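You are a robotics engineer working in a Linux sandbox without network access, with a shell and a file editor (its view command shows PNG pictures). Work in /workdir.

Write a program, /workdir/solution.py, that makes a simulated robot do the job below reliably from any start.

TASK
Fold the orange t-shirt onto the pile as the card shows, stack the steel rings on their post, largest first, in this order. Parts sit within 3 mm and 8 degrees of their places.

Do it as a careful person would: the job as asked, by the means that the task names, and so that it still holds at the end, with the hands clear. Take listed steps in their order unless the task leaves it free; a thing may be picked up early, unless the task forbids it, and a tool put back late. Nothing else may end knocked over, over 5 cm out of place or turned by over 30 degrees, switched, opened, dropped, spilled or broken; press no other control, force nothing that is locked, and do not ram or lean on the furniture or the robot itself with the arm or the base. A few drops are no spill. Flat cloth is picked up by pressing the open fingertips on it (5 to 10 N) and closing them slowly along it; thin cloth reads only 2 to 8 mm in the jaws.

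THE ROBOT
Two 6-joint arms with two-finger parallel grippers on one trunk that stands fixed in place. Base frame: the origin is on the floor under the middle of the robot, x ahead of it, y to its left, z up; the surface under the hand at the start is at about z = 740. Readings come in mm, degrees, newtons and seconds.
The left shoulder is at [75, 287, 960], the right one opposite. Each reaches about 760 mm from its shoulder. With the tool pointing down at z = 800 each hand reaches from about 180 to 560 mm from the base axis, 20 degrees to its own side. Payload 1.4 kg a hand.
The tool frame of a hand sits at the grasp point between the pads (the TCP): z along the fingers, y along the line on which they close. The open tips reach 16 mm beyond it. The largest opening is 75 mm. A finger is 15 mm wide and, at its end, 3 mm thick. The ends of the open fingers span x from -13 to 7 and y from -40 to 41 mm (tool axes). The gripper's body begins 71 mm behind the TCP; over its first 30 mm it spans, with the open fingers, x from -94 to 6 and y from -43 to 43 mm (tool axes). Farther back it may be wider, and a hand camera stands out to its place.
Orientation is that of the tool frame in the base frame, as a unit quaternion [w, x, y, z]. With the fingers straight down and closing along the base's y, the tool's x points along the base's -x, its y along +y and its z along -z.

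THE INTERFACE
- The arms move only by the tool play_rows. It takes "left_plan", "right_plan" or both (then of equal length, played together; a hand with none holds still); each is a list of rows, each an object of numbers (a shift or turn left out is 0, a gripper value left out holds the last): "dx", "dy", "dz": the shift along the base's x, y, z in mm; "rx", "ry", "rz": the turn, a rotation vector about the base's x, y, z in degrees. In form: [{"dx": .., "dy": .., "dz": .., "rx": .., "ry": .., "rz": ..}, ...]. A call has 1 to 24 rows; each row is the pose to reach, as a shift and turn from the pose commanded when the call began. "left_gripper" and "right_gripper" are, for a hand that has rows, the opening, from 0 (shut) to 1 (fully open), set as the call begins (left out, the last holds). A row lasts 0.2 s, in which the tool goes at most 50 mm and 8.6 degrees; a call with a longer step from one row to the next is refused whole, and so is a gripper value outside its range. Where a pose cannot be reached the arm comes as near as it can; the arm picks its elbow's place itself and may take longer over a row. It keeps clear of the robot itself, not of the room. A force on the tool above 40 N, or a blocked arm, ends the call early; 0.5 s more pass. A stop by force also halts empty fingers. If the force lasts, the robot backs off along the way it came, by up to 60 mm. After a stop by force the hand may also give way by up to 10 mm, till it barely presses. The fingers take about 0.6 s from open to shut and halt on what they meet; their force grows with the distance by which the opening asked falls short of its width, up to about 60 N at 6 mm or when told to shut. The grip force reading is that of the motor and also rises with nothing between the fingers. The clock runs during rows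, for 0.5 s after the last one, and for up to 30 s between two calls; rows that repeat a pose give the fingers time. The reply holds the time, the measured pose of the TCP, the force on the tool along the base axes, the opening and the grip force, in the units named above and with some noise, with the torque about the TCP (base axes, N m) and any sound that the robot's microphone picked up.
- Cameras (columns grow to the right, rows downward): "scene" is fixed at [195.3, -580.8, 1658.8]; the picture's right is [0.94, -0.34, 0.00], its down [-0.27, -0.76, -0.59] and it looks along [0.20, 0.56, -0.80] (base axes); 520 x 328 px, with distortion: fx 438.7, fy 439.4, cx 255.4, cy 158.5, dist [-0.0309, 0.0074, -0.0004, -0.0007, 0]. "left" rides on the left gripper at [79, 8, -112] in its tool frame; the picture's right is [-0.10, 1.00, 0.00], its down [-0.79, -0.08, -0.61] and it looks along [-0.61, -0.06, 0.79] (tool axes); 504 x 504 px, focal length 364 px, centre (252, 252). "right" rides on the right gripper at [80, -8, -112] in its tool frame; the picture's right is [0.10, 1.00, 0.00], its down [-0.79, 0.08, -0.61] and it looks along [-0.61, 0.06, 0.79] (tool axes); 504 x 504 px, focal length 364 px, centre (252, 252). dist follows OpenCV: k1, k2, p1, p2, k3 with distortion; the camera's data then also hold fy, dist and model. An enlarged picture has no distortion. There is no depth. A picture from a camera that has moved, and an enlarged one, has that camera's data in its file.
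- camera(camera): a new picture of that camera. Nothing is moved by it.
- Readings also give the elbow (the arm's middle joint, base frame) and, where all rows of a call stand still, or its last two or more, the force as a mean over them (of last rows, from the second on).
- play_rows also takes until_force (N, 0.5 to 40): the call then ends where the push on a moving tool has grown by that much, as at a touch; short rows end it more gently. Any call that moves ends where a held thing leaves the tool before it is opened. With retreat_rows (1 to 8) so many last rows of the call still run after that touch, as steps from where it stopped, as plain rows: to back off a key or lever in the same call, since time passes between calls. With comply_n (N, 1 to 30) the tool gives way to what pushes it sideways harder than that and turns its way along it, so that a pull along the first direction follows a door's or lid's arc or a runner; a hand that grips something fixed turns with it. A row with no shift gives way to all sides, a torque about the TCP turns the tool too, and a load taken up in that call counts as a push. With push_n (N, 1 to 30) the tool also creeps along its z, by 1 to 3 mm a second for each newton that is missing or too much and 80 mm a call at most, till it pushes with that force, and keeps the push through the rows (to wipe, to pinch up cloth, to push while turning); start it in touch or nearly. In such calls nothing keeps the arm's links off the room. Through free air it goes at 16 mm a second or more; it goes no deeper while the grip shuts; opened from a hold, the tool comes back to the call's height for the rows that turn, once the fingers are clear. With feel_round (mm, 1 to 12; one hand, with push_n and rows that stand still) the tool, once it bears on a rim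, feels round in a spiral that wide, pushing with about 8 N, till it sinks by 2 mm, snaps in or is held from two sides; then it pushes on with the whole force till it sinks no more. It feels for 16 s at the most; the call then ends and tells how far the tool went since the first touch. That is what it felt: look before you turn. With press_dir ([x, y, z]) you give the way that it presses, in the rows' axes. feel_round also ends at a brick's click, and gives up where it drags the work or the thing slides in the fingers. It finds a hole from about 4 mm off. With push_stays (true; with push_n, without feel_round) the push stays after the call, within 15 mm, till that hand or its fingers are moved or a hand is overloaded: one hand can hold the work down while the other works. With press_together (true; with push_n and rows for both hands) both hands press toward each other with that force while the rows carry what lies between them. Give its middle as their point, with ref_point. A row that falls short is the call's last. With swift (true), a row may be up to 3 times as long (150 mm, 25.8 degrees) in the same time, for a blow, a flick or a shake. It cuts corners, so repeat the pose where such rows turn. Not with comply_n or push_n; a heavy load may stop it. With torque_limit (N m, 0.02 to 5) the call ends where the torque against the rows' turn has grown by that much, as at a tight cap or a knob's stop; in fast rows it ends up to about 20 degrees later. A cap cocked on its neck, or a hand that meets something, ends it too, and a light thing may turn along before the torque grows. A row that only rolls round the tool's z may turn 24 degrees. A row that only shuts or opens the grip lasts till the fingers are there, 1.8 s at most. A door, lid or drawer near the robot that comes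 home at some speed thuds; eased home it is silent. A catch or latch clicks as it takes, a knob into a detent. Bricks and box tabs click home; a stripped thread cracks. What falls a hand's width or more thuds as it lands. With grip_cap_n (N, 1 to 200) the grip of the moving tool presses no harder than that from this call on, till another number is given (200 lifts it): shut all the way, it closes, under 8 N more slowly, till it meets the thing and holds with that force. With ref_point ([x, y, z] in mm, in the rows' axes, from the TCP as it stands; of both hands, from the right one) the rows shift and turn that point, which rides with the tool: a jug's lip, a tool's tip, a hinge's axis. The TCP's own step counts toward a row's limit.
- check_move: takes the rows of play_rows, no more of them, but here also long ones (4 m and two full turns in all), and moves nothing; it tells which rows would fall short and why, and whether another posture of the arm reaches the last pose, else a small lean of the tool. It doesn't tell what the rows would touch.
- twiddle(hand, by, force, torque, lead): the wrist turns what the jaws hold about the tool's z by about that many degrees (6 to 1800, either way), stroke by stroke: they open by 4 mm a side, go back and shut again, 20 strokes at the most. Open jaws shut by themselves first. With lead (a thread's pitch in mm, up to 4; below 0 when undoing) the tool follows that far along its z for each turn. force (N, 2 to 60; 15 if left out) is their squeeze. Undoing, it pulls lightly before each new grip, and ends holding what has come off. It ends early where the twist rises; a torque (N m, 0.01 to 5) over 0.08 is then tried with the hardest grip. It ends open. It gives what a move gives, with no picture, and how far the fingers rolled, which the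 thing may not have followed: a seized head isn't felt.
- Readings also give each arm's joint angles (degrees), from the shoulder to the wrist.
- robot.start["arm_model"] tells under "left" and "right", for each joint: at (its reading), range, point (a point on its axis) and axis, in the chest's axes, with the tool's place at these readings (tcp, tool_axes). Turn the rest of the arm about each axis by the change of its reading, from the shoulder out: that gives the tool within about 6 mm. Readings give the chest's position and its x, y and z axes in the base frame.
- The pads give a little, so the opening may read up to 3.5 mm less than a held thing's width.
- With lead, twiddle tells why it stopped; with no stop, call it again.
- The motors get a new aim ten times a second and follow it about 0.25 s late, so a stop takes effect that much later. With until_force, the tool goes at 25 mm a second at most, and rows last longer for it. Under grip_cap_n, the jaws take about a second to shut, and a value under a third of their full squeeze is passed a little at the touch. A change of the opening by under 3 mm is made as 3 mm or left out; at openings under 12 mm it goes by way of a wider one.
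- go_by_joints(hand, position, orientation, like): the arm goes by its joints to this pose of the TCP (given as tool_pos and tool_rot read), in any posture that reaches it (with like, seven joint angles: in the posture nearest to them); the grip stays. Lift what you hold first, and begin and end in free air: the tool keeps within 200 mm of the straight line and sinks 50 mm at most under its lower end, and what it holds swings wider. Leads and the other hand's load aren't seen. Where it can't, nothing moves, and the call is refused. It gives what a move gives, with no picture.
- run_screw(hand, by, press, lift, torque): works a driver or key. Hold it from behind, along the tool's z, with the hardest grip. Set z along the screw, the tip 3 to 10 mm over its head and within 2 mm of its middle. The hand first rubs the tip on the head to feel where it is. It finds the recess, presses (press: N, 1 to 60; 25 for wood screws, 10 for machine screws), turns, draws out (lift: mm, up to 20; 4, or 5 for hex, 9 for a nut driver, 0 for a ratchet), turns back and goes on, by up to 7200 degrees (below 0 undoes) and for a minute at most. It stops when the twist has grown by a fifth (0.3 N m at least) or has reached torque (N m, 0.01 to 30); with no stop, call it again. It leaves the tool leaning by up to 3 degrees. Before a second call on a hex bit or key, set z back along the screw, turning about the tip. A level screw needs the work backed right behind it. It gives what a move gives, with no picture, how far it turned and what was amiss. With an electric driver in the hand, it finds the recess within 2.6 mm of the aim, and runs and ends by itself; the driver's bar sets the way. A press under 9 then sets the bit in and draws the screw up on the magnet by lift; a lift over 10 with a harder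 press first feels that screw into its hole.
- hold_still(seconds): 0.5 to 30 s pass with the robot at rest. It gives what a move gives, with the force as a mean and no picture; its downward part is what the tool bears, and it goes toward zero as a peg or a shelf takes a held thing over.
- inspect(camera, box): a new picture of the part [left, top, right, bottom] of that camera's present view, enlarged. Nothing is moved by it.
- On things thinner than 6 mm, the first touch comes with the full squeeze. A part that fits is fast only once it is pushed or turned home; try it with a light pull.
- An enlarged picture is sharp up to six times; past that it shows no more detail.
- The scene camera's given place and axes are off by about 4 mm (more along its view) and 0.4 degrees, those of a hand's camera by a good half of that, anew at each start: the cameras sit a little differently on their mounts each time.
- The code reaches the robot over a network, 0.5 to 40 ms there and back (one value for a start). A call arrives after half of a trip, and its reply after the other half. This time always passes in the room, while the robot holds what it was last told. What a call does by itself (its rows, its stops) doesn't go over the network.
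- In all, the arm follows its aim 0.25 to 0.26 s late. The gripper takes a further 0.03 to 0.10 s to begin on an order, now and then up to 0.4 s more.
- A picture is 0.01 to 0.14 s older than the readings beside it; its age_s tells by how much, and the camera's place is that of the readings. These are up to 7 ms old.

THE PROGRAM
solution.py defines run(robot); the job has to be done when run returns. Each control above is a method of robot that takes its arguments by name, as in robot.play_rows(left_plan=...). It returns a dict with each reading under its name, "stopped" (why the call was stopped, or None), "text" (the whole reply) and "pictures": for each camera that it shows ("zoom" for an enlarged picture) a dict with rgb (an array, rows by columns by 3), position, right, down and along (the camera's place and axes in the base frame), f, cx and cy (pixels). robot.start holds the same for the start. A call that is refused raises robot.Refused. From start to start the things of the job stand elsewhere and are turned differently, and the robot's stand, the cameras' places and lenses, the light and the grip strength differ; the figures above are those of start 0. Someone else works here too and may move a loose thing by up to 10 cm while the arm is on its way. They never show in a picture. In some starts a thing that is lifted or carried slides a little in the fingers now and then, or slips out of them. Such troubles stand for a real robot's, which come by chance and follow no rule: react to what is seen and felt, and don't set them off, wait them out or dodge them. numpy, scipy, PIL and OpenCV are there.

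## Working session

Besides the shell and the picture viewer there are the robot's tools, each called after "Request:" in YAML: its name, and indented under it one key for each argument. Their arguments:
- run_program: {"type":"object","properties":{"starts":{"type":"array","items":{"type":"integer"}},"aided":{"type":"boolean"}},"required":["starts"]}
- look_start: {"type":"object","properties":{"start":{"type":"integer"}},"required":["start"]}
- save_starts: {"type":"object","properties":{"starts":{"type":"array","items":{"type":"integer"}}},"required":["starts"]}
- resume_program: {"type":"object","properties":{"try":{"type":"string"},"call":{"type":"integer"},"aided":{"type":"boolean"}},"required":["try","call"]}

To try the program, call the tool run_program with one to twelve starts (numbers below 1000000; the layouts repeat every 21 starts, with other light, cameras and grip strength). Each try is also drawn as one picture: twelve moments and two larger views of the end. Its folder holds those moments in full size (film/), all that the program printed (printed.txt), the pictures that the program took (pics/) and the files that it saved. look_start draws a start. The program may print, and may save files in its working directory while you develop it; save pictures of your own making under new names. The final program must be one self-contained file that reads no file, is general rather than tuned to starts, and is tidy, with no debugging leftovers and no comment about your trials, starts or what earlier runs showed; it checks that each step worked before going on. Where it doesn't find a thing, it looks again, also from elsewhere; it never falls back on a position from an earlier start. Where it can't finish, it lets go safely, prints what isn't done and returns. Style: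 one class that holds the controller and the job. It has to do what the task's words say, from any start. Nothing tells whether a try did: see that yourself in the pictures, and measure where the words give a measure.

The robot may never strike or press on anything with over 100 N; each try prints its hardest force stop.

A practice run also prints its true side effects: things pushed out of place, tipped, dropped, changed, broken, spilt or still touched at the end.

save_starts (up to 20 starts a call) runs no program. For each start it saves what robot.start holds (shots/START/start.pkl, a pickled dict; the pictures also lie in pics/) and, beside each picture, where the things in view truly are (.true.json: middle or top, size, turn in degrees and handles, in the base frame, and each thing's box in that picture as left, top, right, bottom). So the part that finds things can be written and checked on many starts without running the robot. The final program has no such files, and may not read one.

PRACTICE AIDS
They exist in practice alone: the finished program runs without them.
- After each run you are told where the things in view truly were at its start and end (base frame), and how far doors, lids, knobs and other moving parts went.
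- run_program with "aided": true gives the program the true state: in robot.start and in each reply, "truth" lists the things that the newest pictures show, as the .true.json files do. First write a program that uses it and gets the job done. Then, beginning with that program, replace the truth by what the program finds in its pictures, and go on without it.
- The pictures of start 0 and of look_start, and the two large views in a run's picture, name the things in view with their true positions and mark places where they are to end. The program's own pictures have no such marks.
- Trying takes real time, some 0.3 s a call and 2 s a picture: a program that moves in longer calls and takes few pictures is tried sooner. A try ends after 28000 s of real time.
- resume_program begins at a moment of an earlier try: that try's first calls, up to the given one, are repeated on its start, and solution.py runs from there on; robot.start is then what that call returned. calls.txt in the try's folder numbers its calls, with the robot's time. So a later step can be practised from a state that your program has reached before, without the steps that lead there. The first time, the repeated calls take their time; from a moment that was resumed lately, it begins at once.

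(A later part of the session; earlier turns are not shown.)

```bash
cd /workdir; for f in dev/x.py dev/y.py dev/e8.py dev/vis.py dev/r2.py grid.py fake.py; do echo "#### $f"; cat $f; done; ls runs | tr '\n' ' '
```

```text
#### dev/x.py
H='left'; L=('left',); RR=('right',); Z3=np.zeros(3)
class X(Dev):
    def W(s,u,v,z): o,U,V=s.fr; return o+u*U+v*V+A(0,0,z)
    def uv(s,p): o,U,V=s.fr; return A((p-o)@U,(p-o)@V)
    def shirt(s): return s.truth('orange t-shirt')
    def overview(s,name):
        if s.ov is None: s.fr0=s.fr; s.ovp=A(s.W(225,0,0)[0]-50,s.W(225,0,0)[1]+25,1045)
        R=rv([0,-10,0])@attitude(90,0,-20)
        s.travel({H:(s.ovp,R)},0,hold=1,point=Z3); s.settle(L,2,2); pic=s.cam(H)
        if s.ov is None: s.ov=calib(pic,s.tcp(H),s.fr)
        im=rect(fixed(pic,s.tcp(H),s.ov),s.fr,z=748); raw=im.copy()
        for v in (-90,90): im[::4,200-v]=(0,0,255)
        for u in (0,225,450): im[480-u,::4]=(0,0,255)
        t=s.shirt(); cv2.putText(im,f"top {t['top_z']-740:.0f}",(5,500),0,.9,(0,0,255),2)
        save(name+'.png',im)
        print(name,[(*s.uv(c).astype(int).tolist(),int(c[2]-740)) for c in np.array(t['own_corners']+[t['neck']])],'top',t['top_z']-740)
        f=cv2.GaussianBlur(raw.astype(np.float32),(0,0),1); m=((f[...,0]-f[...,2])/(f[...,0]+10)>.42)&(f[...,0]>60)
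        m=cv2.morphologyEx(m.astype(np.uint8),cv2.MORPH_OPEN,np.ones((7,7)))
        y,x=np.nonzero(m); return np.c_[480-y,200-x].astype(float)
    def reframe(s):
        t=s.shirt(); Q=np.array([t['own_corners'][1],t['own_corners'][2],t['neck']])[:,:2]; P=A((0,166.5),(346,252),(434,0))
        p,q=(P-P.mean(0))@[1,1j],(Q-Q.mean(0))@[1,1j]; r=(q*p.conj()).sum(); r/=abs(r); o=Q.mean(0)@[1,1j]-r*(P.mean(0)@[1,1j])
        s.fr=A(o.real,o.imag,0),A(r.real,r.imag,0),A(-r.imag,r.real,0)
    def peek(s,name,c='right'):
        pic=s.cam(c); save(name+'.png',pic['rgb'])
    def edge_off(s,h,mid,n,half=45,z=743):
        pic=s.cam(h); P=back(pic,edge(pic['rgb']),z)-mid; d=P@n; a=P@A(-n[1],n[0],0)
        k=(np.abs(d)<22)&(np.abs(a)<half); r=float(np.median(d[k])) if k.sum()>20 else 0.
        print('edge',k.sum(),round(r,1)); return r
    def flap(s,sg,f=.5,w=40,rim=4,hk=.5,du=0,bulge=0,e=91,t1=35,zr=13,sweep=0,sz=13,st=None,ro=25,tag=''):
        U,V=s.fr[1:]; yaw=heading(U); az0=29
        def att(k): return rv(U*sg*t1*k)@attitude(yaw+sg*az0*(1-2*k))
        n=sg*V*.875-U*.484; c=A(249,205)+f*A(94,52); u,g=c-(w+rim)*A(-.484,.875)
        tip=s.W(u,sg*g,741)+n*w/2; R=att(0)
        s.travel({H:(tip+70*UP,R)},w,give=LEVEL); s.move({H:(tip+25*UP,R)},pace=20,hold=1,give=LEVEL); s.settle(L,2,1)
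        d=s.edge_off(H,s.W(296,sg*231,0),n); tip=tip+d*n
        s.move({H:(tip-9*UP,R)},pace=8,hold=1,give=LEVEL); s.log('press')
        s.follow({H:[(tip-9*UP-n*w/2*k/3,R) for k in (1,2,3,3)]},0,give=LEVEL); s.log('shut')
        u1,g1=u+du,2*e-g+3; r=(g-g1)/2; N=max(10,int(r/7)); pa=[]
        for k in range(1,N+1):
            a=np.pi*k/N; q=(1-np.cos(a))/2
            pa.append((s.W(u+(u1-u)*q-bulge*np.sin(a)**2,sg*(g+(g1-g)*q),742+(zr-2)*q+hk*r*np.sin(a))+d*n*(1-q),att(k/N)))
        s.follow({H:pa}); s.log('laid')
        s.grip(L,ro); p=s.aim(H)[0]; m=-(sg*V*.875+U*.484)
        if sweep:
            R=att(1) if st is None else rv(U*sg*(st-t1))@att(1); p[2]=740+sz
            s.move({H:(p+m*15,R)},pace=12); s.move({H:(p+m*sweep,R)},pace=14)
        else: s.move_by(L,m*25+6*UP,pace=15)
        s.move_by(L,m*15+55*UP,pace=25)
#### dev/y.py
BOTH=('left','right'); SG={'left':1,'right':-1}
BASE=(A(0,0,0),A(1,0,0),A(0,1,0))
def dirs(yaw): R=rv([0,0,yaw]); return R[:,0],R[:,1]
def quad(P,yaw0=0):
    (cx,cy),(a,b),th=cv2.minAreaRect(P.astype(np.float32)); th=(th-yaw0+45)%90-45+yaw0
    U,V=[d[:2] for d in dirs(th)]; Q=np.c_[P@U,P@V]; lo,hi=Q.min(0),Q.max(0); m=(lo+hi)/2; Q-=m; h=(hi-lo)/2; ln={}
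    for ax in (0,1):
        for sg in (-1,1):
            k=(sg*Q[:,ax]>h[ax]-45)&(np.abs(Q[:,1-ax])<h[1-ax]-32); t,d=Q[k,1-ax],Q[k,ax]
            ln[ax,sg]=least_squares(lambda x:x[0]+x[1]*t/100-d,[sg*h[ax],0],loss='soft_l1',f_scale=2).x if k.sum()>15 else A(sg*h[ax],0)
    cu,cv=(ln[0,1][0]+ln[0,-1][0])/2,(ln[1,1][0]+ln[1,-1][0])/2
    c=(m[0]+cu)*U+(m[1]+cv)*V
    r=dict(c=A(*c,0),yaw=th+np.degrees((ln[1,1][1]+ln[1,-1][1])/200),L=ln[0,1][0]-ln[0,-1][0],W=ln[1,1][0]-ln[1,-1][0],taper=ln[1,1][1]-ln[1,-1][1],near=th-np.degrees(ln[0,-1][1]/100),far=th-np.degrees(ln[0,1][1]/100),full=2*h)
    print('quad',{k:np.round(v,1).tolist() for k,v in r.items()}); return r
class Y(X):
    def overview(s,name,z=748):
        if s.ov is None: s.ovp=A(375,(s.W(225,0,0)[1]+270)/2,1045)
        R=rv([0,-10,0])@attitude(90,0,-30)
        s.travel({H:(s.ovp,R)},0,hold=1,point=Z3); s.settle(L,2,2); pic=s.cam(H)
        if s.ov is None: s.ov=calib(pic,s.tcp(H),s.fr)
        pic=fixed(pic,s.tcp(H),s.ov); im=rect(pic,BASE,z=z,ur=(150,710),vr=(40,440))
        t=s.shirt(); cv2.putText(im,f"top {t['top_z']-740:.0f}",(5,550),0,.9,(0,0,255),2); save(name+'.png',im)
        print(name,np.array(t['own_corners']+[t['neck']]).astype(int).tolist(),'top',t['top_z']-740)
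        P=back(pic,edge(pic['rgb']),z)[:,:2]; return P[(P[:,1]>40)&(P[:,0]>140)&(P[:,0]<720)]
    def two(s,h,yaw,t=0,p=22): return rv([0,0,yaw])@rv([0,t,0])@attitude(-90*SG[h],0,p)
    def pair(s,c,yaw,half,t=0,p=22):
        V=dirs(yaw)[1]; return {h:(c+SG[h]*half*V,s.two(h,yaw,t,p)) for h in BOTH}
    def path(s,poses,width=None,**o): return s.follow({h:[p[h] for p in poses] for h in BOTH},width,**o)
    def logs(s,tag): s.log(tag); s.log(tag,'right')
    def park(s): s.travel({'right':(A(270,-150,950),s.two('right',0))})
    def shove(s,c,way,spin,z=745,axis=0):
        b=heading(c-A(60,300,0)); y0=axis if axis is not None else b-spin/2
        s.travel({H:(c+830*UP,attitude(y0))},75); s.move({H:(c+z*UP,None)},pace=15,hold=1); s.log('on')
        for i,(p,a) in enumerate(zip(way,spin*np.ones(len(way)))):
            pa=[]; p0,R0=s.aim(H); left=spin if i==0 else 0; n=int(max(abs(left)/7,np.linalg.norm(p[:2]-p0[:2])/14,1))+1
            s.follow({H:[(p0+(p+z*UP-p0)*k/n,rv([0,0,left*k/n])@R0) for k in range(1,n+1)]}); s.log('shoved')
        s.move_by(L,80*UP,pace=25)
    def pinch2(s,c,yaw,half,w,z,t=0,p=22,keep=0):
        U=dirs(yaw)[0]; up=s.pair(c+830*UP,yaw,half,t,p)
        s.travel({H:up[H]},w); s.travel({'right':up['right']},w)
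        s.move(s.pair(c+782*UP,yaw,half,t,p),pace=20,hold=1,give=LEVEL); s.settle(BOTH,2,1); s.logs('hover')
        s.move(s.pair(c+z*UP,yaw,half,t,p),pace=9,hold=1,give=LEVEL); s.logs('press')
        s.path([s.pair(c+z*UP+U*keep*w/2*k/3,yaw,half,t,p) for k in (1,2,3,3)],0,give=LEVEL); s.logs('shut')
        return c+U*keep*w/2
    def hem2(s,q,w=36,half=66,h=220,short=25,zr=22,drag=None):
        U,V=dirs(q['yaw']); yaw=q['yaw']; hem=q['c']-U*q['L']/2; tips=q['full'][0]
        c=s.pinch2(hem+U*(3+w/2),yaw,half,w,735)
        n0=A(*s.shirt()['neck'])
        s.path([s.pair(c+U*10*k/9+(741+h*k/9)*UP,yaw,half) for k in range(1,10)]); s.logs('up')
        save('h0.png',s.zoom((0,0,520,328))['rgb']); n1=A(*s.shirt()['neck']); print('drag',n1-n0)
        end=(n1-c)@U+16-short-(3+w/2)*0-20; Lh=(tips-short)/2-(3+w/2)-4; sp=end-Lh
        pa=[s.pair(c+U*(10+(sp-10)*k/4)+(741+h+(Lh-15-h)*k/4)*UP,yaw,half) for k in (1,2,3,4)]
        pa+=[s.pair(c+U*(sp+Lh*np.sin(a))+(740+zr+(Lh-14-zr)*np.cos(a)**1.3)*UP,yaw,half) for a in np.linspace(0,1.57,14)[1:]]
        s.path(pa); s.logs('laid')
        s.grip(BOTH,50); s.move_by(BOTH,U*15+15*UP,pace=15); s.move_by(BOTH,-U*10+70*UP,pace=25); s.park()
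    def turnover(s,q,w=40,out=5,z=738,t=0,p=22,half=58,off=.2,zl=18,dn=18,tl=0,ro=70):
        yaw=q['yaw']; U,V=dirs(yaw); sp=q['c']+U*q['L']/2
        c=s.pinch2(sp+U*(out-w/2),yaw,half,w,z,t,p); pc,py=s.pile; PU=dirs(py)[0]; Lh=q['full'][0]
        s.path([s.pair(c-U*50*(k/12)**2+(745+295*k/12)*UP,yaw,half,t*(1-k/12),p+(22-p)*k/12) for k in range(1,13)]); s.logs('hang')
        far=pc+PU*114.5; c1=c-U*50
        s.path([s.pair(c1+(far-c1)*k/14+1040*UP,yaw+(py-yaw)*k/14,half) for k in range(1,15)],hold=2); s.logs('over')
        save('t0.png',s.zoom((0,0,520,328))['rgb']); print('hanging',s.shirt())
        x0,x1=22,-229+dn; top=782+Lh-12
        pa=[s.pair(far+PU*x0+(top+8)*UP,py,half)]
        pa+=[s.pair(far+PU*(x0+(x1-x0)*min(1,f+off*np.sin(np.pi*f)))+(782+zl+(top-782-zl)*(1-f))*UP,py,half,tl*f) for f in np.linspace(0,1,17)[1:]]
        s.path(pa,hold=1); s.logs('laid')
        s.grip(BOTH,ro,2); s.move_by(BOTH,25*UP,pace=12); s.move_by(BOTH,PU*20+70*UP,pace=25); s.logs('off')
        s.travel({H:(A(300,200,950),s.two(H,0))})
    def result(s,name):
        pc,py=s.pile; U,V=dirs(py)
        s.travel({'right':(A(pc[0]-25,pc[1]-70,1010),attitude(-90,0,-30))},0,hold=1,point=Z3); pic=s.cam('right')
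        t=s.shirt(); im=rect(pic,(pc,U,V),z=795,ur=(-170,170),vr=(-170,170))
        cv2.putText(im,f"top {t['top_z']-782:.0f}",(5,330),0,.8,(0,0,255),2); save(name+'.png',im)
        print(name,[(int((c-pc)@U),int((c-pc)@V),int(c[2]-782)) for c in np.array(t['own_corners']+[t['neck']])],t)
    def side(s,name):
        pc,py=s.pile
        s.travel({H:(A(pc[0]-10,pc[1]+260,850),attitude(-90,0,32))},0,hold=1,point=Z3); save(name+'.png',s.cam(H)['rgb'])
#### dev/e8.py
SIDES=[dict(bulge=0,e=96),dict(bulge=20,e=98),dict(bulge=20,e=98,du=8),dict(bulge=0,e=96,du=-8,hk=.4)]
HEM=[dict(),dict(w=44,half=70),dict(w=28,h=250)]
TURN=[dict(),dict(out=-4,w=36),dict(out=8,w=52,t=12,p=30),dict(z=746,off=.1),dict(out=-4,w=50,z=744,off=.28),dict(out=10,w=40,z=734,zl=28)]
def run(robot):
    quiet(); b=Y(robot); b.fr=frame(b.shirt()); b.ov=None; k=startno()//21%12
    va=dict(dict(w=32,rim=2,t1=60,hk=.45),**SIDES[k%4]); print(va,HEM[k%3],TURN[k//2])
    b.travel({'right':(A(270,-240,1010),attitude(-90,0,-30))},0,point=Z3); b.cam('right')
    t=max([t for t in b.state['truth']+robot.start['truth'] if t['name'].startswith('folded')],key=lambda t:t['centre'][2]); b.pile=(A(*t['centre'][:2],0),t['yaw']+90); print(t)
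    b.travel({'right':(A(250,-330,1000),attitude(0))},0)
    b.overview('o0'); b.flap(-1,**va); b.overview('o1'); b.reframe(); b.flap(1,**va); q=quad(b.overview('o2')); b.check('sides')
    b.park(); yc=min(180,q['c'][1]); b.shove(q['c'],[A(240+q['L']/2,yc,0)],-q['yaw'],axis=-90+q['yaw']); q=quad(b.overview('o3')); b.check('slid')
    b.hem2(q,**HEM[k%3]); q=quad(b.overview('o4',753)); b.check('hem')
    b.shove(q['c'],[A(350,230,0),A(310,180,0)],(180 if k%2 else -180)-q['yaw'],z=(745,750)[k//2%2],axis=None); q=quad(b.overview('o5',753)); b.check('spun')
    b.turnover(q,**TURN[k//2]); b.result('o6'); b.side('o7')
#### dev/vis.py
from scipy.optimize import least_squares
import pickle
HALF=np.array([[0,0],[0,166.5],[265,166.5],[249,205],[343,257],[411,144],[438,68],[450,54],[440,36],[435,18],[434,0]],float)
OUT=np.vstack([HALF,(HALF*[1,-1])[-2:0:-1]])
def sd(P,Q):
    a=Q; b=np.roll(Q,-1,0); e=b-a
    d=P[:,None]-a; t=np.clip((d*e).sum(-1)/(e*e).sum(-1),0,1); r=d-t[...,None]*e
    D=np.linalg.norm(r,axis=-1); i=D.argmin(1); k=np.arange(len(P))
    return D[k,i]*np.sign(e[i,0]*r[k,i,1]-e[i,1]*r[k,i,0])
def edge(rgb):
    f=cv2.GaussianBlur(rgb.astype(np.float32),(0,0),.8); r,g,b=f.transpose(2,0,1)
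    s=(r-b)/(r+10); m=(s>.42)&(r>70)&(g<.72*r)
    tab=(s<.3)&(f.min(2)>75)
    m=cv2.morphologyEx(m.astype(np.uint8),cv2.MORPH_OPEN,np.ones((3,3)))
    e=(m>0)&(cv2.erode(m,np.array([[0,1,0],[1,1,1],[0,1,0]],np.uint8))==0)&(cv2.dilate(cv2.erode(tab.astype(np.uint8),np.ones((3,3))),np.ones((11,11)))>0)
    e[:3]=e[-3:]=0;e[:,:3]=e[:,-3:]=0
    y,x=np.nonzero(e); return np.c_[x,y]+.5
def back(pic,uv,z):
    M=np.c_[pic['right'],pic['down'],pic['along']]; c=pic['position']
    d=np.c_[(uv[:,0]-pic['cx'])/pic['f'],(uv[:,1]-pic['cy'])/pic['f'],np.ones(len(uv))]@M.T
    return c+d*((z-c[2])/d[:,2])[:,None]
def fixed(pic,tcp,x):
    R=rv(x[3:]); return dict(pic,position=tcp+x[:3]+R@(pic['position']-tcp),right=R@pic['right'],down=R@pic['down'],along=R@pic['along'])
def calib(pic,tcp,fr):
    o,u,v=fr; uv=edge(pic['rgb']); P=back(pic,uv,743.5)-o
    uv=uv[(np.abs(sd(np.c_[P@u,P@v],OUT))<70)&((P@v>-215)|(P@u>230))]; uv=uv[np.linspace(0,len(uv)-1,300).astype(int)]
    def f(x):
        P=back(fixed(pic,tcp,x),uv,743.5)-o
        return np.r_[sd(np.c_[P@u,P@v],OUT),x[:3]/3,x[3:]/3]
    r=least_squares(f,np.zeros(6),loss='soft_l1',f_scale=5); r=least_squares(f,r.x,loss='cauchy',f_scale=1.5)
    print('calib',r.x,np.median(np.abs(r.fun)).round(2)); return r.x
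def frame(t):
    C=np.array(t['own_corners']); o=(C[0]+C[1])/2; u=unit((np.array(t['neck'])-o)*[1,1,0]); o[2]=0; return o,u,A(-u[1],u[0],0)
def rect(pic,fr,z=745,res=1,ur=(-30,480),vr=(-200,200)):
    o,u,v=fr
    U,V=np.meshgrid(np.arange(ur[1],ur[0],-res),np.arange(vr[1],vr[0],-res),indexing='ij')
    P=o+U[...,None]*u+V[...,None]*v; P[...,2]=z
    m=proj(pic,P.reshape(-1,3)).reshape(*U.shape,2).astype(np.float32)-.5
    return cv2.remap(pic['rgb'],m[...,0],m[...,1],cv2.INTER_CUBIC)
#### dev/r2.py
H='right'
class R2(Dev):
    def keep(s,name,view): 
        s.k+=1; pickle.dump(dict(view,rgb=view['rgb'].astype(np.uint8),rot=s.pose(H)[1],truth=s.state.get('truth'),post=s.post,opening=s.opening(H)),open(f'v{s.k:03d}_{name}.pkl','wb'))
    def look(s,c,box=None):
        v=Job.look(s,c,box); s.keep('zoom' if box else c,v); return v
    def tr(s,size): return [A(*t['centre'],t['tilt']) for t in s.state.get('truth',[]) if 'ring' in t['name'] and t['size'][0]==size]
    def survey(s,vp):
        Job.survey(s,vp); print('survey',s.plate,[(int(r['size']),r['centre'][:2].astype(int).tolist(),round(float(r['score']),2)) for r in s.loose])
    def fit_ring(s,v,size,*a):
        r=Job.fit_ring(s,v,size,*a); print(f'  ring v{s.k}',r[0],r[1],round(r[2],2),'true',s.tr(size)); return r
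    def fit_plate(s,*a):
        r=Job.fit_plate(s,*a); print('  plate',r[0],np.degrees(r[1][:2,2]),round(r[2],2)); return r
    def sight_hole(s,size):
        r=Job.sight_hole(s,size)
        if r: t=s.tr(size); print('  HOLE mouth',r[0],'way',r[1],'tilt',r[2],'miss',s.miss(H),'F',s.state['right_force'],'TOP',t and t[0][:3]+r[1]-6*UP)
        return r
    def best_grasp(s,ring):
        r=Job.best_grasp(s,ring); print('PICK',ring['size'],ring['centre'],r[0],r[1],round((heading(r[2][:,1])-90-s.bearing(r[0],ring['centre'])+180)%360-180)); return r
    def pick_ring(s,ring):
        r=Job.pick_ring(s,ring); s.log(f'picked {r}',r[0] if r else H); return r
    def touch_down(s,t,*a,**k):
        Job.touch_down(s,t,*a,**k)
        for h in t: s.log('down',h)
    def is_stacked(s,*a):
        r=Job.is_stacked(s,*a); s.log(f'STACKED {a} {r}',H); return r
def run(robot):
    quiet(); b=R2(robot); b.k=0
    b.park('left'); b.travel({H:(A(300,-200,990),attitude(0))},0); b.cam(H); T=b.state['truth']; b.cam('scene')
    t=max([t for t in T+b.state['truth']+robot.start['truth'] if t['name'].startswith('folded')],key=lambda t:t['centre'][2]); b.pile=(A(*t['centre'][:2],0),rv([0,0,t['yaw']+90]))
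    try: b.stack_rings()
    except Unfinished as e: print('UNFINISHED',e)
#### grid.py
import sys,glob,cv2,numpy as np,re
# grid.py runprefix names(,) cols scale
ds=sorted(glob.glob(f'runs/{sys.argv[1]}*'),key=lambda d:(d.split('_')[0],int(re.search(r'start(\d+)',d).group(1)))); ims=[]; sc=float(sys.argv[4]); cols=int(sys.argv[3])
for d in ds:
    for n in sys.argv[2].split(','):
        for f in sorted(glob.glob(f'{d}/{n}.png')):
            im=cv2.resize(cv2.imread(f),None,fx=sc,fy=sc,interpolation=cv2.INTER_AREA)
            cv2.putText(im,d[5:].replace('start','')+' '+f.split('/')[-1][:-4],(3,14),0,.45,(0,255,0),1); ims.append(im)
H=max(i.shape[0] for i in ims); W=max(i.shape[1] for i in ims)
ims=[np.pad(i,((0,H-i.shape[0]),(0,W-i.shape[1]),(0,0))) for i in ims]
while len(ims)%cols: ims.append(ims[0]*0)
cv2.imwrite('pics/m.png',np.vstack([np.hstack(ims[i:i+cols]) for i in range(0,len(ims),cols)]))
#### fake.py
# kinematic stand-in, to catch coding errors before a real try
import pickle,json,glob,sys,os,importlib.util,numpy as np
n=int(sys.argv[1]); spec=importlib.util.spec_from_file_location('sol','/workdir/solution.py'); S=importlib.util.module_from_spec(spec); spec.loader.exec_module(S)
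st=pickle.load(open(f'/workdir/shots/{n%21}/start.pkl','rb'))
th={}
for f in glob.glob(f'/workdir/shots/{n%21}/**/*.true.json',recursive=True):
    for t in json.load(open(f))['things']: th[(t['name'],t['centre'][2])]=t
st['truth']=list(th.values())
class R:
    start=st
    class Refused(Exception): pass
    def __init__(s): s.j=S.Job(s); s.st=dict(st); s.p={h:s.j.chain(h,s.j.joints(h))[:2] for h in S.HANDS}; s.q={h:s.j.joints(h) for h in S.HANDS}
    def play_rows(s,**a):
        for h in S.HANDS:
            if h+'_plan' in a:
                p0,R0=s.p[h]; assert 1<=len(a[h+'_plan'])<=24
                for r in a[h+'_plan']:
                    p=p0+[r['dx'],r['dy'],r['dz']]; Rr=S.turn([r['rx'],r['ry'],r['rz']])@R0
                    assert np.linalg.norm(p-s.p[h][0])<50 and np.linalg.norm(S.turn_of(Rr@s.p[h][1].T))<8.6
                    s.p[h]=(p,Rr); s.q[h]=s.j.solve(h,p,Rr,s.q[h],np.zeros(3),(5,5,5))
                s.st[h+'_joint angles']=np.insert(s.q[h],2,0).tolist(); s.st[h+'_tool_pos']=p.tolist(); s.st['clock']=round(s.st['clock']+.5+.2*len(a[h+'_plan']),1)
        return dict(s.st,stopped=None)
    def camera(s,camera): return dict(s.st,stopped=None)
d=f'/tmp/f_start{n}'; os.makedirs(d,exist_ok=True); os.chdir(d)
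if hasattr(S,'FAKE'): S.FAKE()
if len(sys.argv)>2: exec(open(sys.argv[2]).read())
S.run(R())
002_start0 003_start0 004_start5 005_start0 005_start12 005_start15 005_start8 006_start14 006_start4 006_start9 007_start114 007_start135 007_start156 007_start30 007_start51 007_start72 007_start9 007_start93 008_start114 008_start135 008_start156 008_start177 008_start198 008_start219 008_start240 008_start30 008_start51 008_start72 008_start9 008_start93 009_start9 010_start110 010_start132 010_start154 010_start176 010_start200 010_start21 010_start222 010_start245 010_start43 010_start66 010_start88 010_start9 011_start0 011_start116 011_start133 011_start163 011_start187 011_start191 011_start214 011_start249 011_start30 011_start47 011_start76 011_start98 012_start0 012_start112 012_start135 012_start158 012_start22 012_start44 012_start66 012_start89 013_start0 013_start133 013_start176 013_start187 013_start22 013_start44 013_start47 013_start51 013_start66 013_start76 013_start88 013_start98 014_start133 014_start22 014_start44 014_start51 015_start133 015_start22 016_start133 016_start22 016_start44 017_start133 017_start176 017_start187 017_start22 017_start47 017_start51 017_start66 017_start98 
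```

View /workdir/start0/pics/000_scene.png

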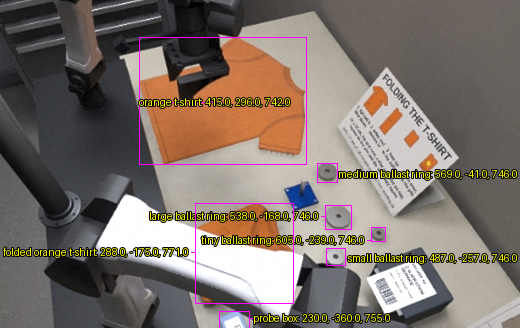

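```bash
cd /workdir; python3 grid.py 011 o1,o2,o4 9 0.5; ls runs/011_start30; cat runs/011_start30/log.txt | cut -c1-220
```

```text
calls.txt
ck_hem.pkl
ck_sides.pkl
ck_slid.pkl
ck_spun.pkl
film
film.png
h0.png
log.txt
o0.png
o1.png
o2.png
o3.png
o4.png
o5.png
o6.png
o7.png
pics
printed.txt
solution.py
t0.png
{'w': 32, 'rim': 2, 't1': 60, 'hk': 0.45, 'bulge': 20, 'e': 98} {'w': 44, 'half': 70} {}
NOTE 1 {"right joints allow a turn about the tool's z of": [220.0, -30.0]}
NOTE 2 {"right joints allow a turn about the tool's z of": [250.0, 0.0]}
NOTE 3 {'taken': ''}
{'name': 'folded orange t-shirt', 'centre': [289.0, -177.0, 771.0], 'size': [189.0, 229.0, 21.0], 'yaw': -85.0, 'tilt': 0, 'foot_top_z': [761.0, 782.0]}
NOTE 4 {"right joints allow a turn about the tool's z of": [170.0, -80.0]}
NOTE 5 {"right joints allow a turn about the tool's z of": [110.0, -80.0]}
NOTE 6 {"left joints allow a turn about the tool's z of": [200.0, -40.0]}
NOTE 7 {"left joints allow a turn about the tool's z of": [200.0, -40.0]}
NOTE 8 {'taken': ''}
calib [ 7.9 -3.7  3.9 -1.5  0.4  0.6] 0.37
o0 [[181, 77, 742], [181, 410, 742], [527, 496, 743], [527, -8, 743], [615, 244, 742]] top 8.0
NOTE 9 {"left joints allow a turn about the tool's z of": [120.0, -120.0]}
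NOTE 10 {"left joints allow a turn about the tool's z of": [120.0, -120.0]}
NOTE 11 {"left joints allow a turn about the tool's z of": [120.0, -110.0]}
NOTE 12 {'taken': ''}
edge 117 5.9
NOTE 13 {"left joints allow a turn about the tool's z of": [120.0, -110.0]}
[13] press t=30.2 rt=55 tip=[488.7  23.8 743.3] err=[ 5.6  0.4 11.3] [-0.7 -0.9  0.4] z=[0.06, -0.04, -1.0] F=[3.0, 0.2, 8.5] o=31.9
NOTE 14 {"left joints allow a turn about the tool's z of": [120.0, -120.0]}
[14] shut t=31.5 rt=80 tip=[489.7  27.6 742.8] err=[-1.1 -9.8 10.8] [-1.9 -0.3 -0.8] z=[0.04, -0.06, -1.0] F=[1.9, -3.5, 8.2] o=3.1
NOTE 15 {"left joints allow a turn about the tool's z of": [120.0, -120.0]}
[15] laid t=35.3 rt=160 tip=[498.6 251.4 756.6] err=[5.2 5.3 3.6] [ 0.9 -2.9 -0.6] z=[0.02, -0.86, -0.51] F=[-4.0, -0.9, 3.4] o=2.8
NOTE 16 {"left joints allow a turn about the tool's z of": [120.0, -120.0]}
NOTE 17 {"left joints allow a turn about the tool's z of": [120.0, -120.0]}
NOTE 18 {"left joints allow a turn about the tool's z of": [110.0, -120.0]}
NOTE 19 {"left joints allow a turn about the tool's z of": [200.0, -40.0]}
NOTE 20 {"left joints allow a turn about the tool's z of": [200.0, -40.0]}
NOTE 21 {'taken': ''}
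o1 [[190, 187, 747], [186, 408, 742], [512, 497, 742], [531, 294, 755], [610, 251, 742]] top 27.0
NOTE 22 {"left joints allow a turn about the tool's z of": [130.0, -110.0]}
NOTE 23 {"left joints allow a turn about the tool's z of": [130.0, -110.0]}
NOTE 24 {"left joints allow a turn about the tool's z of": [130.0, -110.0]}
NOTE 25 {'taken': ''}
edge 112 7.8
NOTE 26 {"left joints allow a turn about the tool's z of": [130.0, -110.0]}
[26] press t=49.2 rt=236 tip=[473.8 465.5 741.5] err=[-1.4 -3.2  9.5] [-0.5  0.2 -0.7] z=[-0.0, -0.01, -1.0] F=[-0.3, -0.8, 6.7] o=31.9
NOTE 27 {"left joints allow a turn about the tool's z of": [130.0, -110.0]}
[27] shut t=50.5 rt=263 tip=[482.1 459.3 741.5] err=[-1.1  4.4  9.5] [0.8 0.3 0.8] z=[-0.01, 0.01, -1.0] F=[-5.2, 0.0, 4.3] o=4.3
NOTE 28 {"left joints allow a turn about the tool's z of": [120.0, -110.0]}
[28] laid t=54.1 rt=349 tip=[490.1 248.2 759.1] err=[-1.2  3.4  6.1] [0.6 0.6 0.1] z=[0.11, 0.82, -0.56] F=[-3.2, 2.4, 3.2] o=4.0
NOTE 29 {"left joints allow a turn about the tool's z of": [120.0, -110.0]}
NOTE 30 {"left joints allow a turn about the tool's z of": [130.0, -110.0]}
NOTE 31 {"left joints allow a turn about the tool's z of": [130.0, -110.0]}
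NOTE 32 {"left joints allow a turn about the tool's z of": [200.0, -40.0]}
NOTE 33 {"left joints allow a turn about the tool's z of": [200.0, -40.0]}
NOTE 34 {"left joints allow a turn about the tool's z of": [200.0, -40.0]}
NOTE 35 {"left joints allow a turn about the tool's z of": [200.0, -40.0]}
NOTE 36 {'taken': ''}
o2 [[191, 185, 747], [176, 340, 754], [510, 208, 758], [534, 260, 761], [605, 230, 742]] top 31.0
quad {'c': [395.8, 252.1, 0.0], 'yaw': -3.3, 'L': 423.5, 'W': 194.1, 'taper': -5.9, 'near': 0.5, 'far': -2.3, 'full': [447.0, 213.3]}
CHECK sides 36
NOTE 37 {"right joints allow a turn about the tool's z of": [190.0, -60.0]}
NOTE 38 {"left joints allow a turn about the tool's z of": [110.0, -130.0]}
NOTE 39 {"left joints allow a turn about the tool's z of": [30.0, -210.0]}
NOTE 40 {"left joints allow a turn about the tool's z of": [40.0, -200.0]}
[40] on t=81.2 rt=436 tip=[392.9 253.9 745. ] err=[-2.9  1.8  0. ] [0.7 0.1 0.5] z=[-0.0, 0.01, -1.0] F=[-0.7, 0.0, 4.0] o=75.0
NOTE 41 {"left joints allow a turn about the tool's z of": [50.0, -190.0]}
[41] shoved t=83.2 rt=465 tip=[452.6 182.1 746.1] err=[0.9 2.1 1.1] [0.3 0.2 0.5] z=[-0.0, 0.01, -1.0] F=[-2.8, 1.6, 2.3] o=75.0
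NOTE 42 {"left joints allow a turn about the tool's z of": [40.0, -190.0]}
NOTE 43 {"left joints allow a turn about the tool's z of": [140.0, -100.0]}
NOTE 44 {"left joints allow a turn about the tool's z of": [200.0, -40.0]}
NOTE 45 {"left joints allow a turn about the tool's z of": [200.0, -40.0]}
NOTE 46 {'taken': ''}
o3 [[242, 158, 747], [253, 313, 755], [569, 142, 756], [596, 192, 761], [666, 162, 742]] top 30.0
quad {'c': [458.9, 197.1, 0.0], 'yaw': -8.9, 'L': 422.5, 'W': 194.2, 'taper': -6.5, 'near': -9.1, 'far': -3.2, 'full': [441.5, 214.9]}
CHECK slid 46
NOTE 47 {"left joints allow a turn about the tool's z of": [30.0, -220.0]}
NOTE 48 {"left joints allow a turn about the tool's z of": [10.0, -240.0]}
NOTE 49 {"right joints allow a turn about the tool's z of": [130.0, -100.0]}
NOTE 50 {"left joints allow a turn about the tool's z of": [10.0, -240.0], "right joints allow a turn about the tool's z of": [130.0, -50.0]}
NOTE 51 {"left joints allow a turn about the tool's z of": [10.0, -240.0], "right joints allow a turn about the tool's z of": [130.0, -50.0]}
[51] hover t=106.4 rt=511 tip=[281.6 295.  779.8] err=[-4.3 -0.2 -2.2] [ 0.1  0.7 -0.2] z=[-0.07, -0.37, -0.93] F=[-1.9, 0.0, 0.2] o=43.7
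[51] hover t=106.4 rt=511 tip=[265.1 157.1 777.3] err=[ 1.   0.2 -4.7] [ 0.1 -0.2 -1.4] z=[0.07, 0.37, -0.93] F=[1.1, 2.8, 0.0] o=44.6
NOTE 52 {"left joints allow a turn about the tool's z of": [10.0, -240.0], "right joints allow a turn about the tool's z of": [50.0, -40.0]}
[52] press t=108.4 rt=536 tip=[279.7 294.1 744. ] err=[-6.1 -1.   9. ] [-0.8  0.8  0.5] z=[-0.07, -0.38, -0.92] F=[-4.8, 2.7, 22.5] o=43.4
[52] press t=108.4 rt=536 tip=[268.1 167.6 754.1] err=[ 4.1 10.8 19.1] [ 2.4 -0.8 -0.9] z=[0.08, 0.41, -0.91] F=[-1.3, -1.4, 8.0] o=44.6
NOTE 53 {"left joints allow a turn about the tool's z of": [10.0, -240.0], "right joints allow a turn about the tool's z of": [50.0, -60.0]}
[53] shut t=109.7 rt=568 tip=[298.6 293.  743.8] err=[12.8 -2.1  8.8] [-1.2 -1.5  1.1] z=[-0.03, -0.39, -0.92] F=[-1.4, 1.1, 16.6] o=5.3
[53] shut t=109.7 rt=568 tip=[269.4 172.8 753.7] err=[ 5.4 15.9 18.7] [ 3.6 -1.1 -0.4] z=[0.08, 0.43, -0.9] F=[-0.5, -2.0, 7.1] o=6.8
NOTE 54 {"left joints allow a turn about the tool's z of": [10.0, -240.0], "right joints allow a turn about the tool's z of": [140.0, -100.0]}
[54] up t=112.3 rt=644 tip=[298.5 294.7 958.4] err=[ 2.8  1.1 -2.6] [ 0.1 -0.6  0.4] z=[-0.05, -0.37, -0.93] F=[0.6, 1.0, -1.2] o=5.0
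[54] up t=112.3 rt=644 tip=[280.8 167.  966.9] err=[ 6.8 11.7  5.9] [ 2.7 -1.5 -0.9] z=[0.09, 0.41, -0.91] F=[-3.0, -4.6, -1.8] o=6.8
NOTE 55 {'0.98 times; it has an f, cx and cy of its own': ''}
drag [-121.   13.    0.]
NOTE 56 {"left joints allow a turn about the tool's z of": [20.0, -220.0], "right joints allow a turn about the tool's z of": [0.0, -80.0]}
[56] laid t=116.5 rt=733 tip=[521.8 254.4 761.9] err=[ 0.4 -3.7 -0.1] [-0.6 -0.   0.5] z=[-0.05, -0.38, -0.92] F=[-4.4, 0.6, 1.1] o=5.0
[56] laid t=116.5 rt=733 tip=[502.8 128.5 769.2] err=[3.2 8.7 7.2] [ 1.9 -0.6 -0.3] z=[0.15, 0.47, -0.87] F=[-2.5, -1.2, 2.5] o=6.8
NOTE 57 {"left joints allow a turn about the tool's z of": [20.0, -220.0], "right joints allow a turn about the tool's z of": [0.0, -80.0]}
NOTE 58 {"left joints allow a turn about the tool's z of": [10.0, -70.0], "right joints allow a turn about the tool's z of": [0.0, -80.0]}
NOTE 59 {"left joints allow a turn about the tool's z of": [10.0, -40.0], "right joints allow a turn about the tool's z of": [0.0, -80.0]}
NOTE 60 {"right joints allow a turn about the tool's z of": [190.0, -60.0]}
NOTE 61 {"left joints allow a turn about the tool's z of": [190.0, -50.0]}
NOTE 62 {"left joints allow a turn about the tool's z of": [200.0, -40.0]}
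NOTE 63 {'taken': ''}
o4 [[490, 147, 770], [513, 267, 780], [440, 154, 750], [467, 203, 757], [534, 169, 742]] top 50.0
quad {'c': [442.3, 195.1, 0.0], 'yaw': -4.1, 'L': 186.1, 'W': 196.8, 'taper': 10.2, 'near': -4.3, 'far': -4.5, 'full': [200.2, 212.2]}
CHECK hem 63
NOTE 64 {"left joints allow a turn about the tool's z of": [110.0, -130.0]}
NOTE 65 {"left joints allow a turn about the tool's z of": [30.0, -210.0]}
NOTE 66 {"left joints allow a turn about the tool's z of": [30.0, -210.0]}
[66] on t=143.6 rt=842 tip=[440.4 196.6 747.3] err=[-1.9  1.5  2.3] [ 0.6  0.7 -0.8] z=[-0.01, 0.01, -1.0] F=[-0.2, 0.0, 5.9] o=74.7
NOTE 67 {"left joints allow a turn about the tool's z of": [190.0, -60.0]}
NOTE 68 {"left joints allow a turn about the tool's z of": [210.0, -30.0]}
[68] shoved t=150.4 rt=959 tip=[351.3 226.1 747.1] err=[ 1.3 -3.9  2.1] [-0.9 -0.5 -1.2] z=[0.01, -0.02, -1.0] F=[1.7, -0.7, 0.5] o=74.7
NOTE 69 {"left joints allow a turn about the tool's z of": [230.0, -20.0]}
[69] shoved t=151.9 rt=977 tip=[315.7 181.4 747.6] err=[5.7 1.4 2.6] [ 0.1 -1.2  0.2] z=[0.02, 0.0, -1.0] F=[2.5, 0.9, 0.4] o=74.7
NOTE 70 {"left joints allow a turn about the tool's z of": [230.0, -20.0]}
NOTE 71 {"left joints allow a turn about the tool's z of": [200.0, -40.0]}
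NOTE 72 {"left joints allow a turn about the tool's z of": [200.0, -40.0]}
NOTE 73 {'taken': ''}
o5 [[261, 249, 772], [175, 154, 750], [331, 239, 750], [296, 194, 752], [238, 245, 742]] top 49.0
quad {'c': [320.8, 196.5, 0.0], 'yaw': -16.5, 'L': 196.5, 'W': 203.2, 'taper': -14.7, 'near': -22.5, 'far': -18.2, 'full': [217.3, 217.2]}
CHECK spun 73
NOTE 74 {"left joints allow a turn about the tool's z of": [20.0, -210.0]}
NOTE 75 {"left joints allow a turn about the tool's z of": [10.0, -230.0]}
NOTE 76 {"right joints allow a turn about the tool's z of": [140.0, -100.0]}
NOTE 77 {"left joints allow a turn about the tool's z of": [10.0, -230.0], "right joints allow a turn about the tool's z of": [140.0, -100.0]}
NOTE 78 {"left joints allow a turn about the tool's z of": [10.0, -230.0], "right joints allow a turn about the tool's z of": [140.0, -100.0]}
[78] hover t=167.2 rt=1013 tip=[416.1 228.7 779.2] err=[-1.   0.1 -2.8] [-0.2  0.5  0.4] z=[-0.11, -0.36, -0.93] F=[3.0, 0.3, 0.0] o=40.0
[78] hover t=167.2 rt=1013 tip=[384.3 116.1 781.1] err=[ 0.  -1.2 -0.9] [-0.5  0.3 -1.4] z=[0.11, 0.35, -0.93] F=[-0.2, 0.3, -1.0] o=39.7
NOTE 79 {"left joints allow a turn about the tool's z of": [10.0, -230.0], "right joints allow a turn about the tool's z of": [140.0, -100.0]}
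[79] press t=169.0 rt=1040 tip=[415.3 229.6 748. ] err=[-1.8  1.1 10. ] [ 0.   0.2 -0.5] z=[-0.11, -0.36, -0.93] F=[-0.2, -0.7, 9.3] o=40.0
[79] press t=169.0 rt=1040 tip=[386.8 121.6 754.3] err=[ 2.6  4.3 16.3] [ 0.9 -0.  -0.7] z=[0.11, 0.37, -0.92] F=[0.1, -0.4, 8.4] o=40.0
NOTE 80 {"left joints allow a turn about the tool's z of": [10.0, -230.0], "right joints allow a turn about the tool's z of": [140.0, -90.0]}
[80] shut t=170.3 rt=1089 tip=[415.3 227.8 747.6] err=[-1.8 -0.7  9.6] [-0.3  0.4  0.3] z=[-0.11, -0.36, -0.92] F=[-0.1, 0.7, 10.6] o=5.3
[80] shut t=170.3 rt=1089 tip=[388.9 125.1 754.4] err=[ 4.7  7.8 16.4] [ 1.5 -0.7 -0.5] z=[0.12, 0.38, -0.92] F=[-0.2, -1.1, 8.3] o=2.8
NOTE 81 {"left joints allow a turn about the tool's z of": [20.0, -50.0], "right joints allow a turn about the tool's z of": [0.0, -100.0]}
[81] hang t=173.9 rt=1218 tip=[ 364.8  243.7 1039.7] err=[-4.3  1.1 -0.3] [0.3 1.3 0.4] z=[0.07, -0.36, -0.93] F=[1.2, -0.5, 1.2] o=5.3
[81] hang t=173.9 rt=1218 tip=[ 338.2  131.5 1047.4] err=[2.  0.1 7.4] [ 0.9 -0.3 -1.7] z=[0.2, 0.47, -0.86] F=[1.3, -0.2, 0.6] o=2.8
NOTE 82 {"left joints allow a turn about the tool's z of": [80.0, 0.0], "right joints allow a turn about the tool's z of": [30.0, -30.0]}
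[82] over t=178.1 rt=1327 tip=[ 398.  -115.1 1035.8] err=[ 0.  -5.9 -4.1] [-0.3 -0.1 -0.4] z=[0.17, -0.53, -0.83] F=[1.0, -1.2, 0.7] o=5.0
[82] over t=178.1 rt=1327 tip=[ 407.5 -226.3 1036.7] err=[-0.6 -1.5 -3.3] [-0.4  1.6 -1.8] z=[0.09, 0.37, -0.92] F=[2.7, 0.4, 1.3] o=2.8
NOTE 83 {'0.98 times; it has an f, cx and cy of its own': ''}
hanging {'name': 'orange t-shirt', 'centre': [403.0, -168.0, 942.0], 'corners': [[353.0, -91.0, 875.0], [355.0, -266.0, 833.0], [422.0, -270.0, 871.0], [406.0, -82.0, 896.0]], 'top_z': 1049.0, 'own_corners': [[382.0, -11
NOTE 84 {'left hand out of reach, approached as far as the arm can': "row 19 (row 19: the arm would meet the robot's body; short by 16.0 mm and 0.0 degrees)", "left joints allow a turn about the tool's z of": [10.0, -130
[84] laid t=182.6 rt=1425 tip=[ 197.4 -128.1  814.9] err=[ 9.6 -0.5 14.9] [-0.3 -0.4 -0.1] z=[0.04, -0.38, -0.93] F=[-0.3, -0.3, 1.3] o=5.0
[84] laid t=182.6 rt=1425 tip=[ 195.9 -243.1  799. ] err=[-2.   0.1 -1. ] [-0.   1.6 -2. ] z=[-0.05, 0.37, -0.93] F=[0.6, 0.1, 4.0] o=2.8
NOTE 85 {"left joints allow a turn about the tool's z of": [110.0, -100.0], "right joints allow a turn about the tool's z of": [70.0, -30.0]}
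NOTE 86 {"left joints allow a turn about the tool's z of": [110.0, -110.0], "right joints allow a turn about the tool's z of": [70.0, 0.0]}
NOTE 87 {"left joints allow a turn about the tool's z of": [100.0, -140.0], "right joints allow a turn about the tool's z of": [210.0, -30.0]}
[87] off t=186.2 rt=1461 tip=[ 219.9 -125.6  907.4] err=[12.2  0.3 12.4] [ 0.4 -0.2  0.7] z=[0.04, -0.37, -0.93] F=[-1.1, 1.8, -1.8] o=69.4
[87] off t=186.2 rt=1461 tip=[ 225.1 -240.9  894.4] err=[ 7.2  0.6 -0.6] [-0.1 -0.6 -1.4] z=[-0.01, 0.37, -0.93] F=[0.1, 0.2, -1.4] o=69.8
NOTE 88 {"left joints allow a turn about the tool's z of": [40.0, -210.0]}
NOTE 89 {"right joints allow a turn about the tool's z of": [250.0, 0.0]}
NOTE 90 {'taken': ''}
o6 [(87, 86, 9), (83, -104, -34), (44, -2, 5), (15, -20, 9), (89, 26, 6)] {'name': 'orange t-shirt', 'centre': [273.0, -170.0, 792.0], 'corners': [[178.0, -92.0, 804.0], [199.0, -266.0, 795.0], [382.0, -277.0, 759.0], [3
NOTE 91 {"left joints allow a turn about the tool's z of": [70.0, -180.0]}
NOTE 92 {'taken': ''}
```

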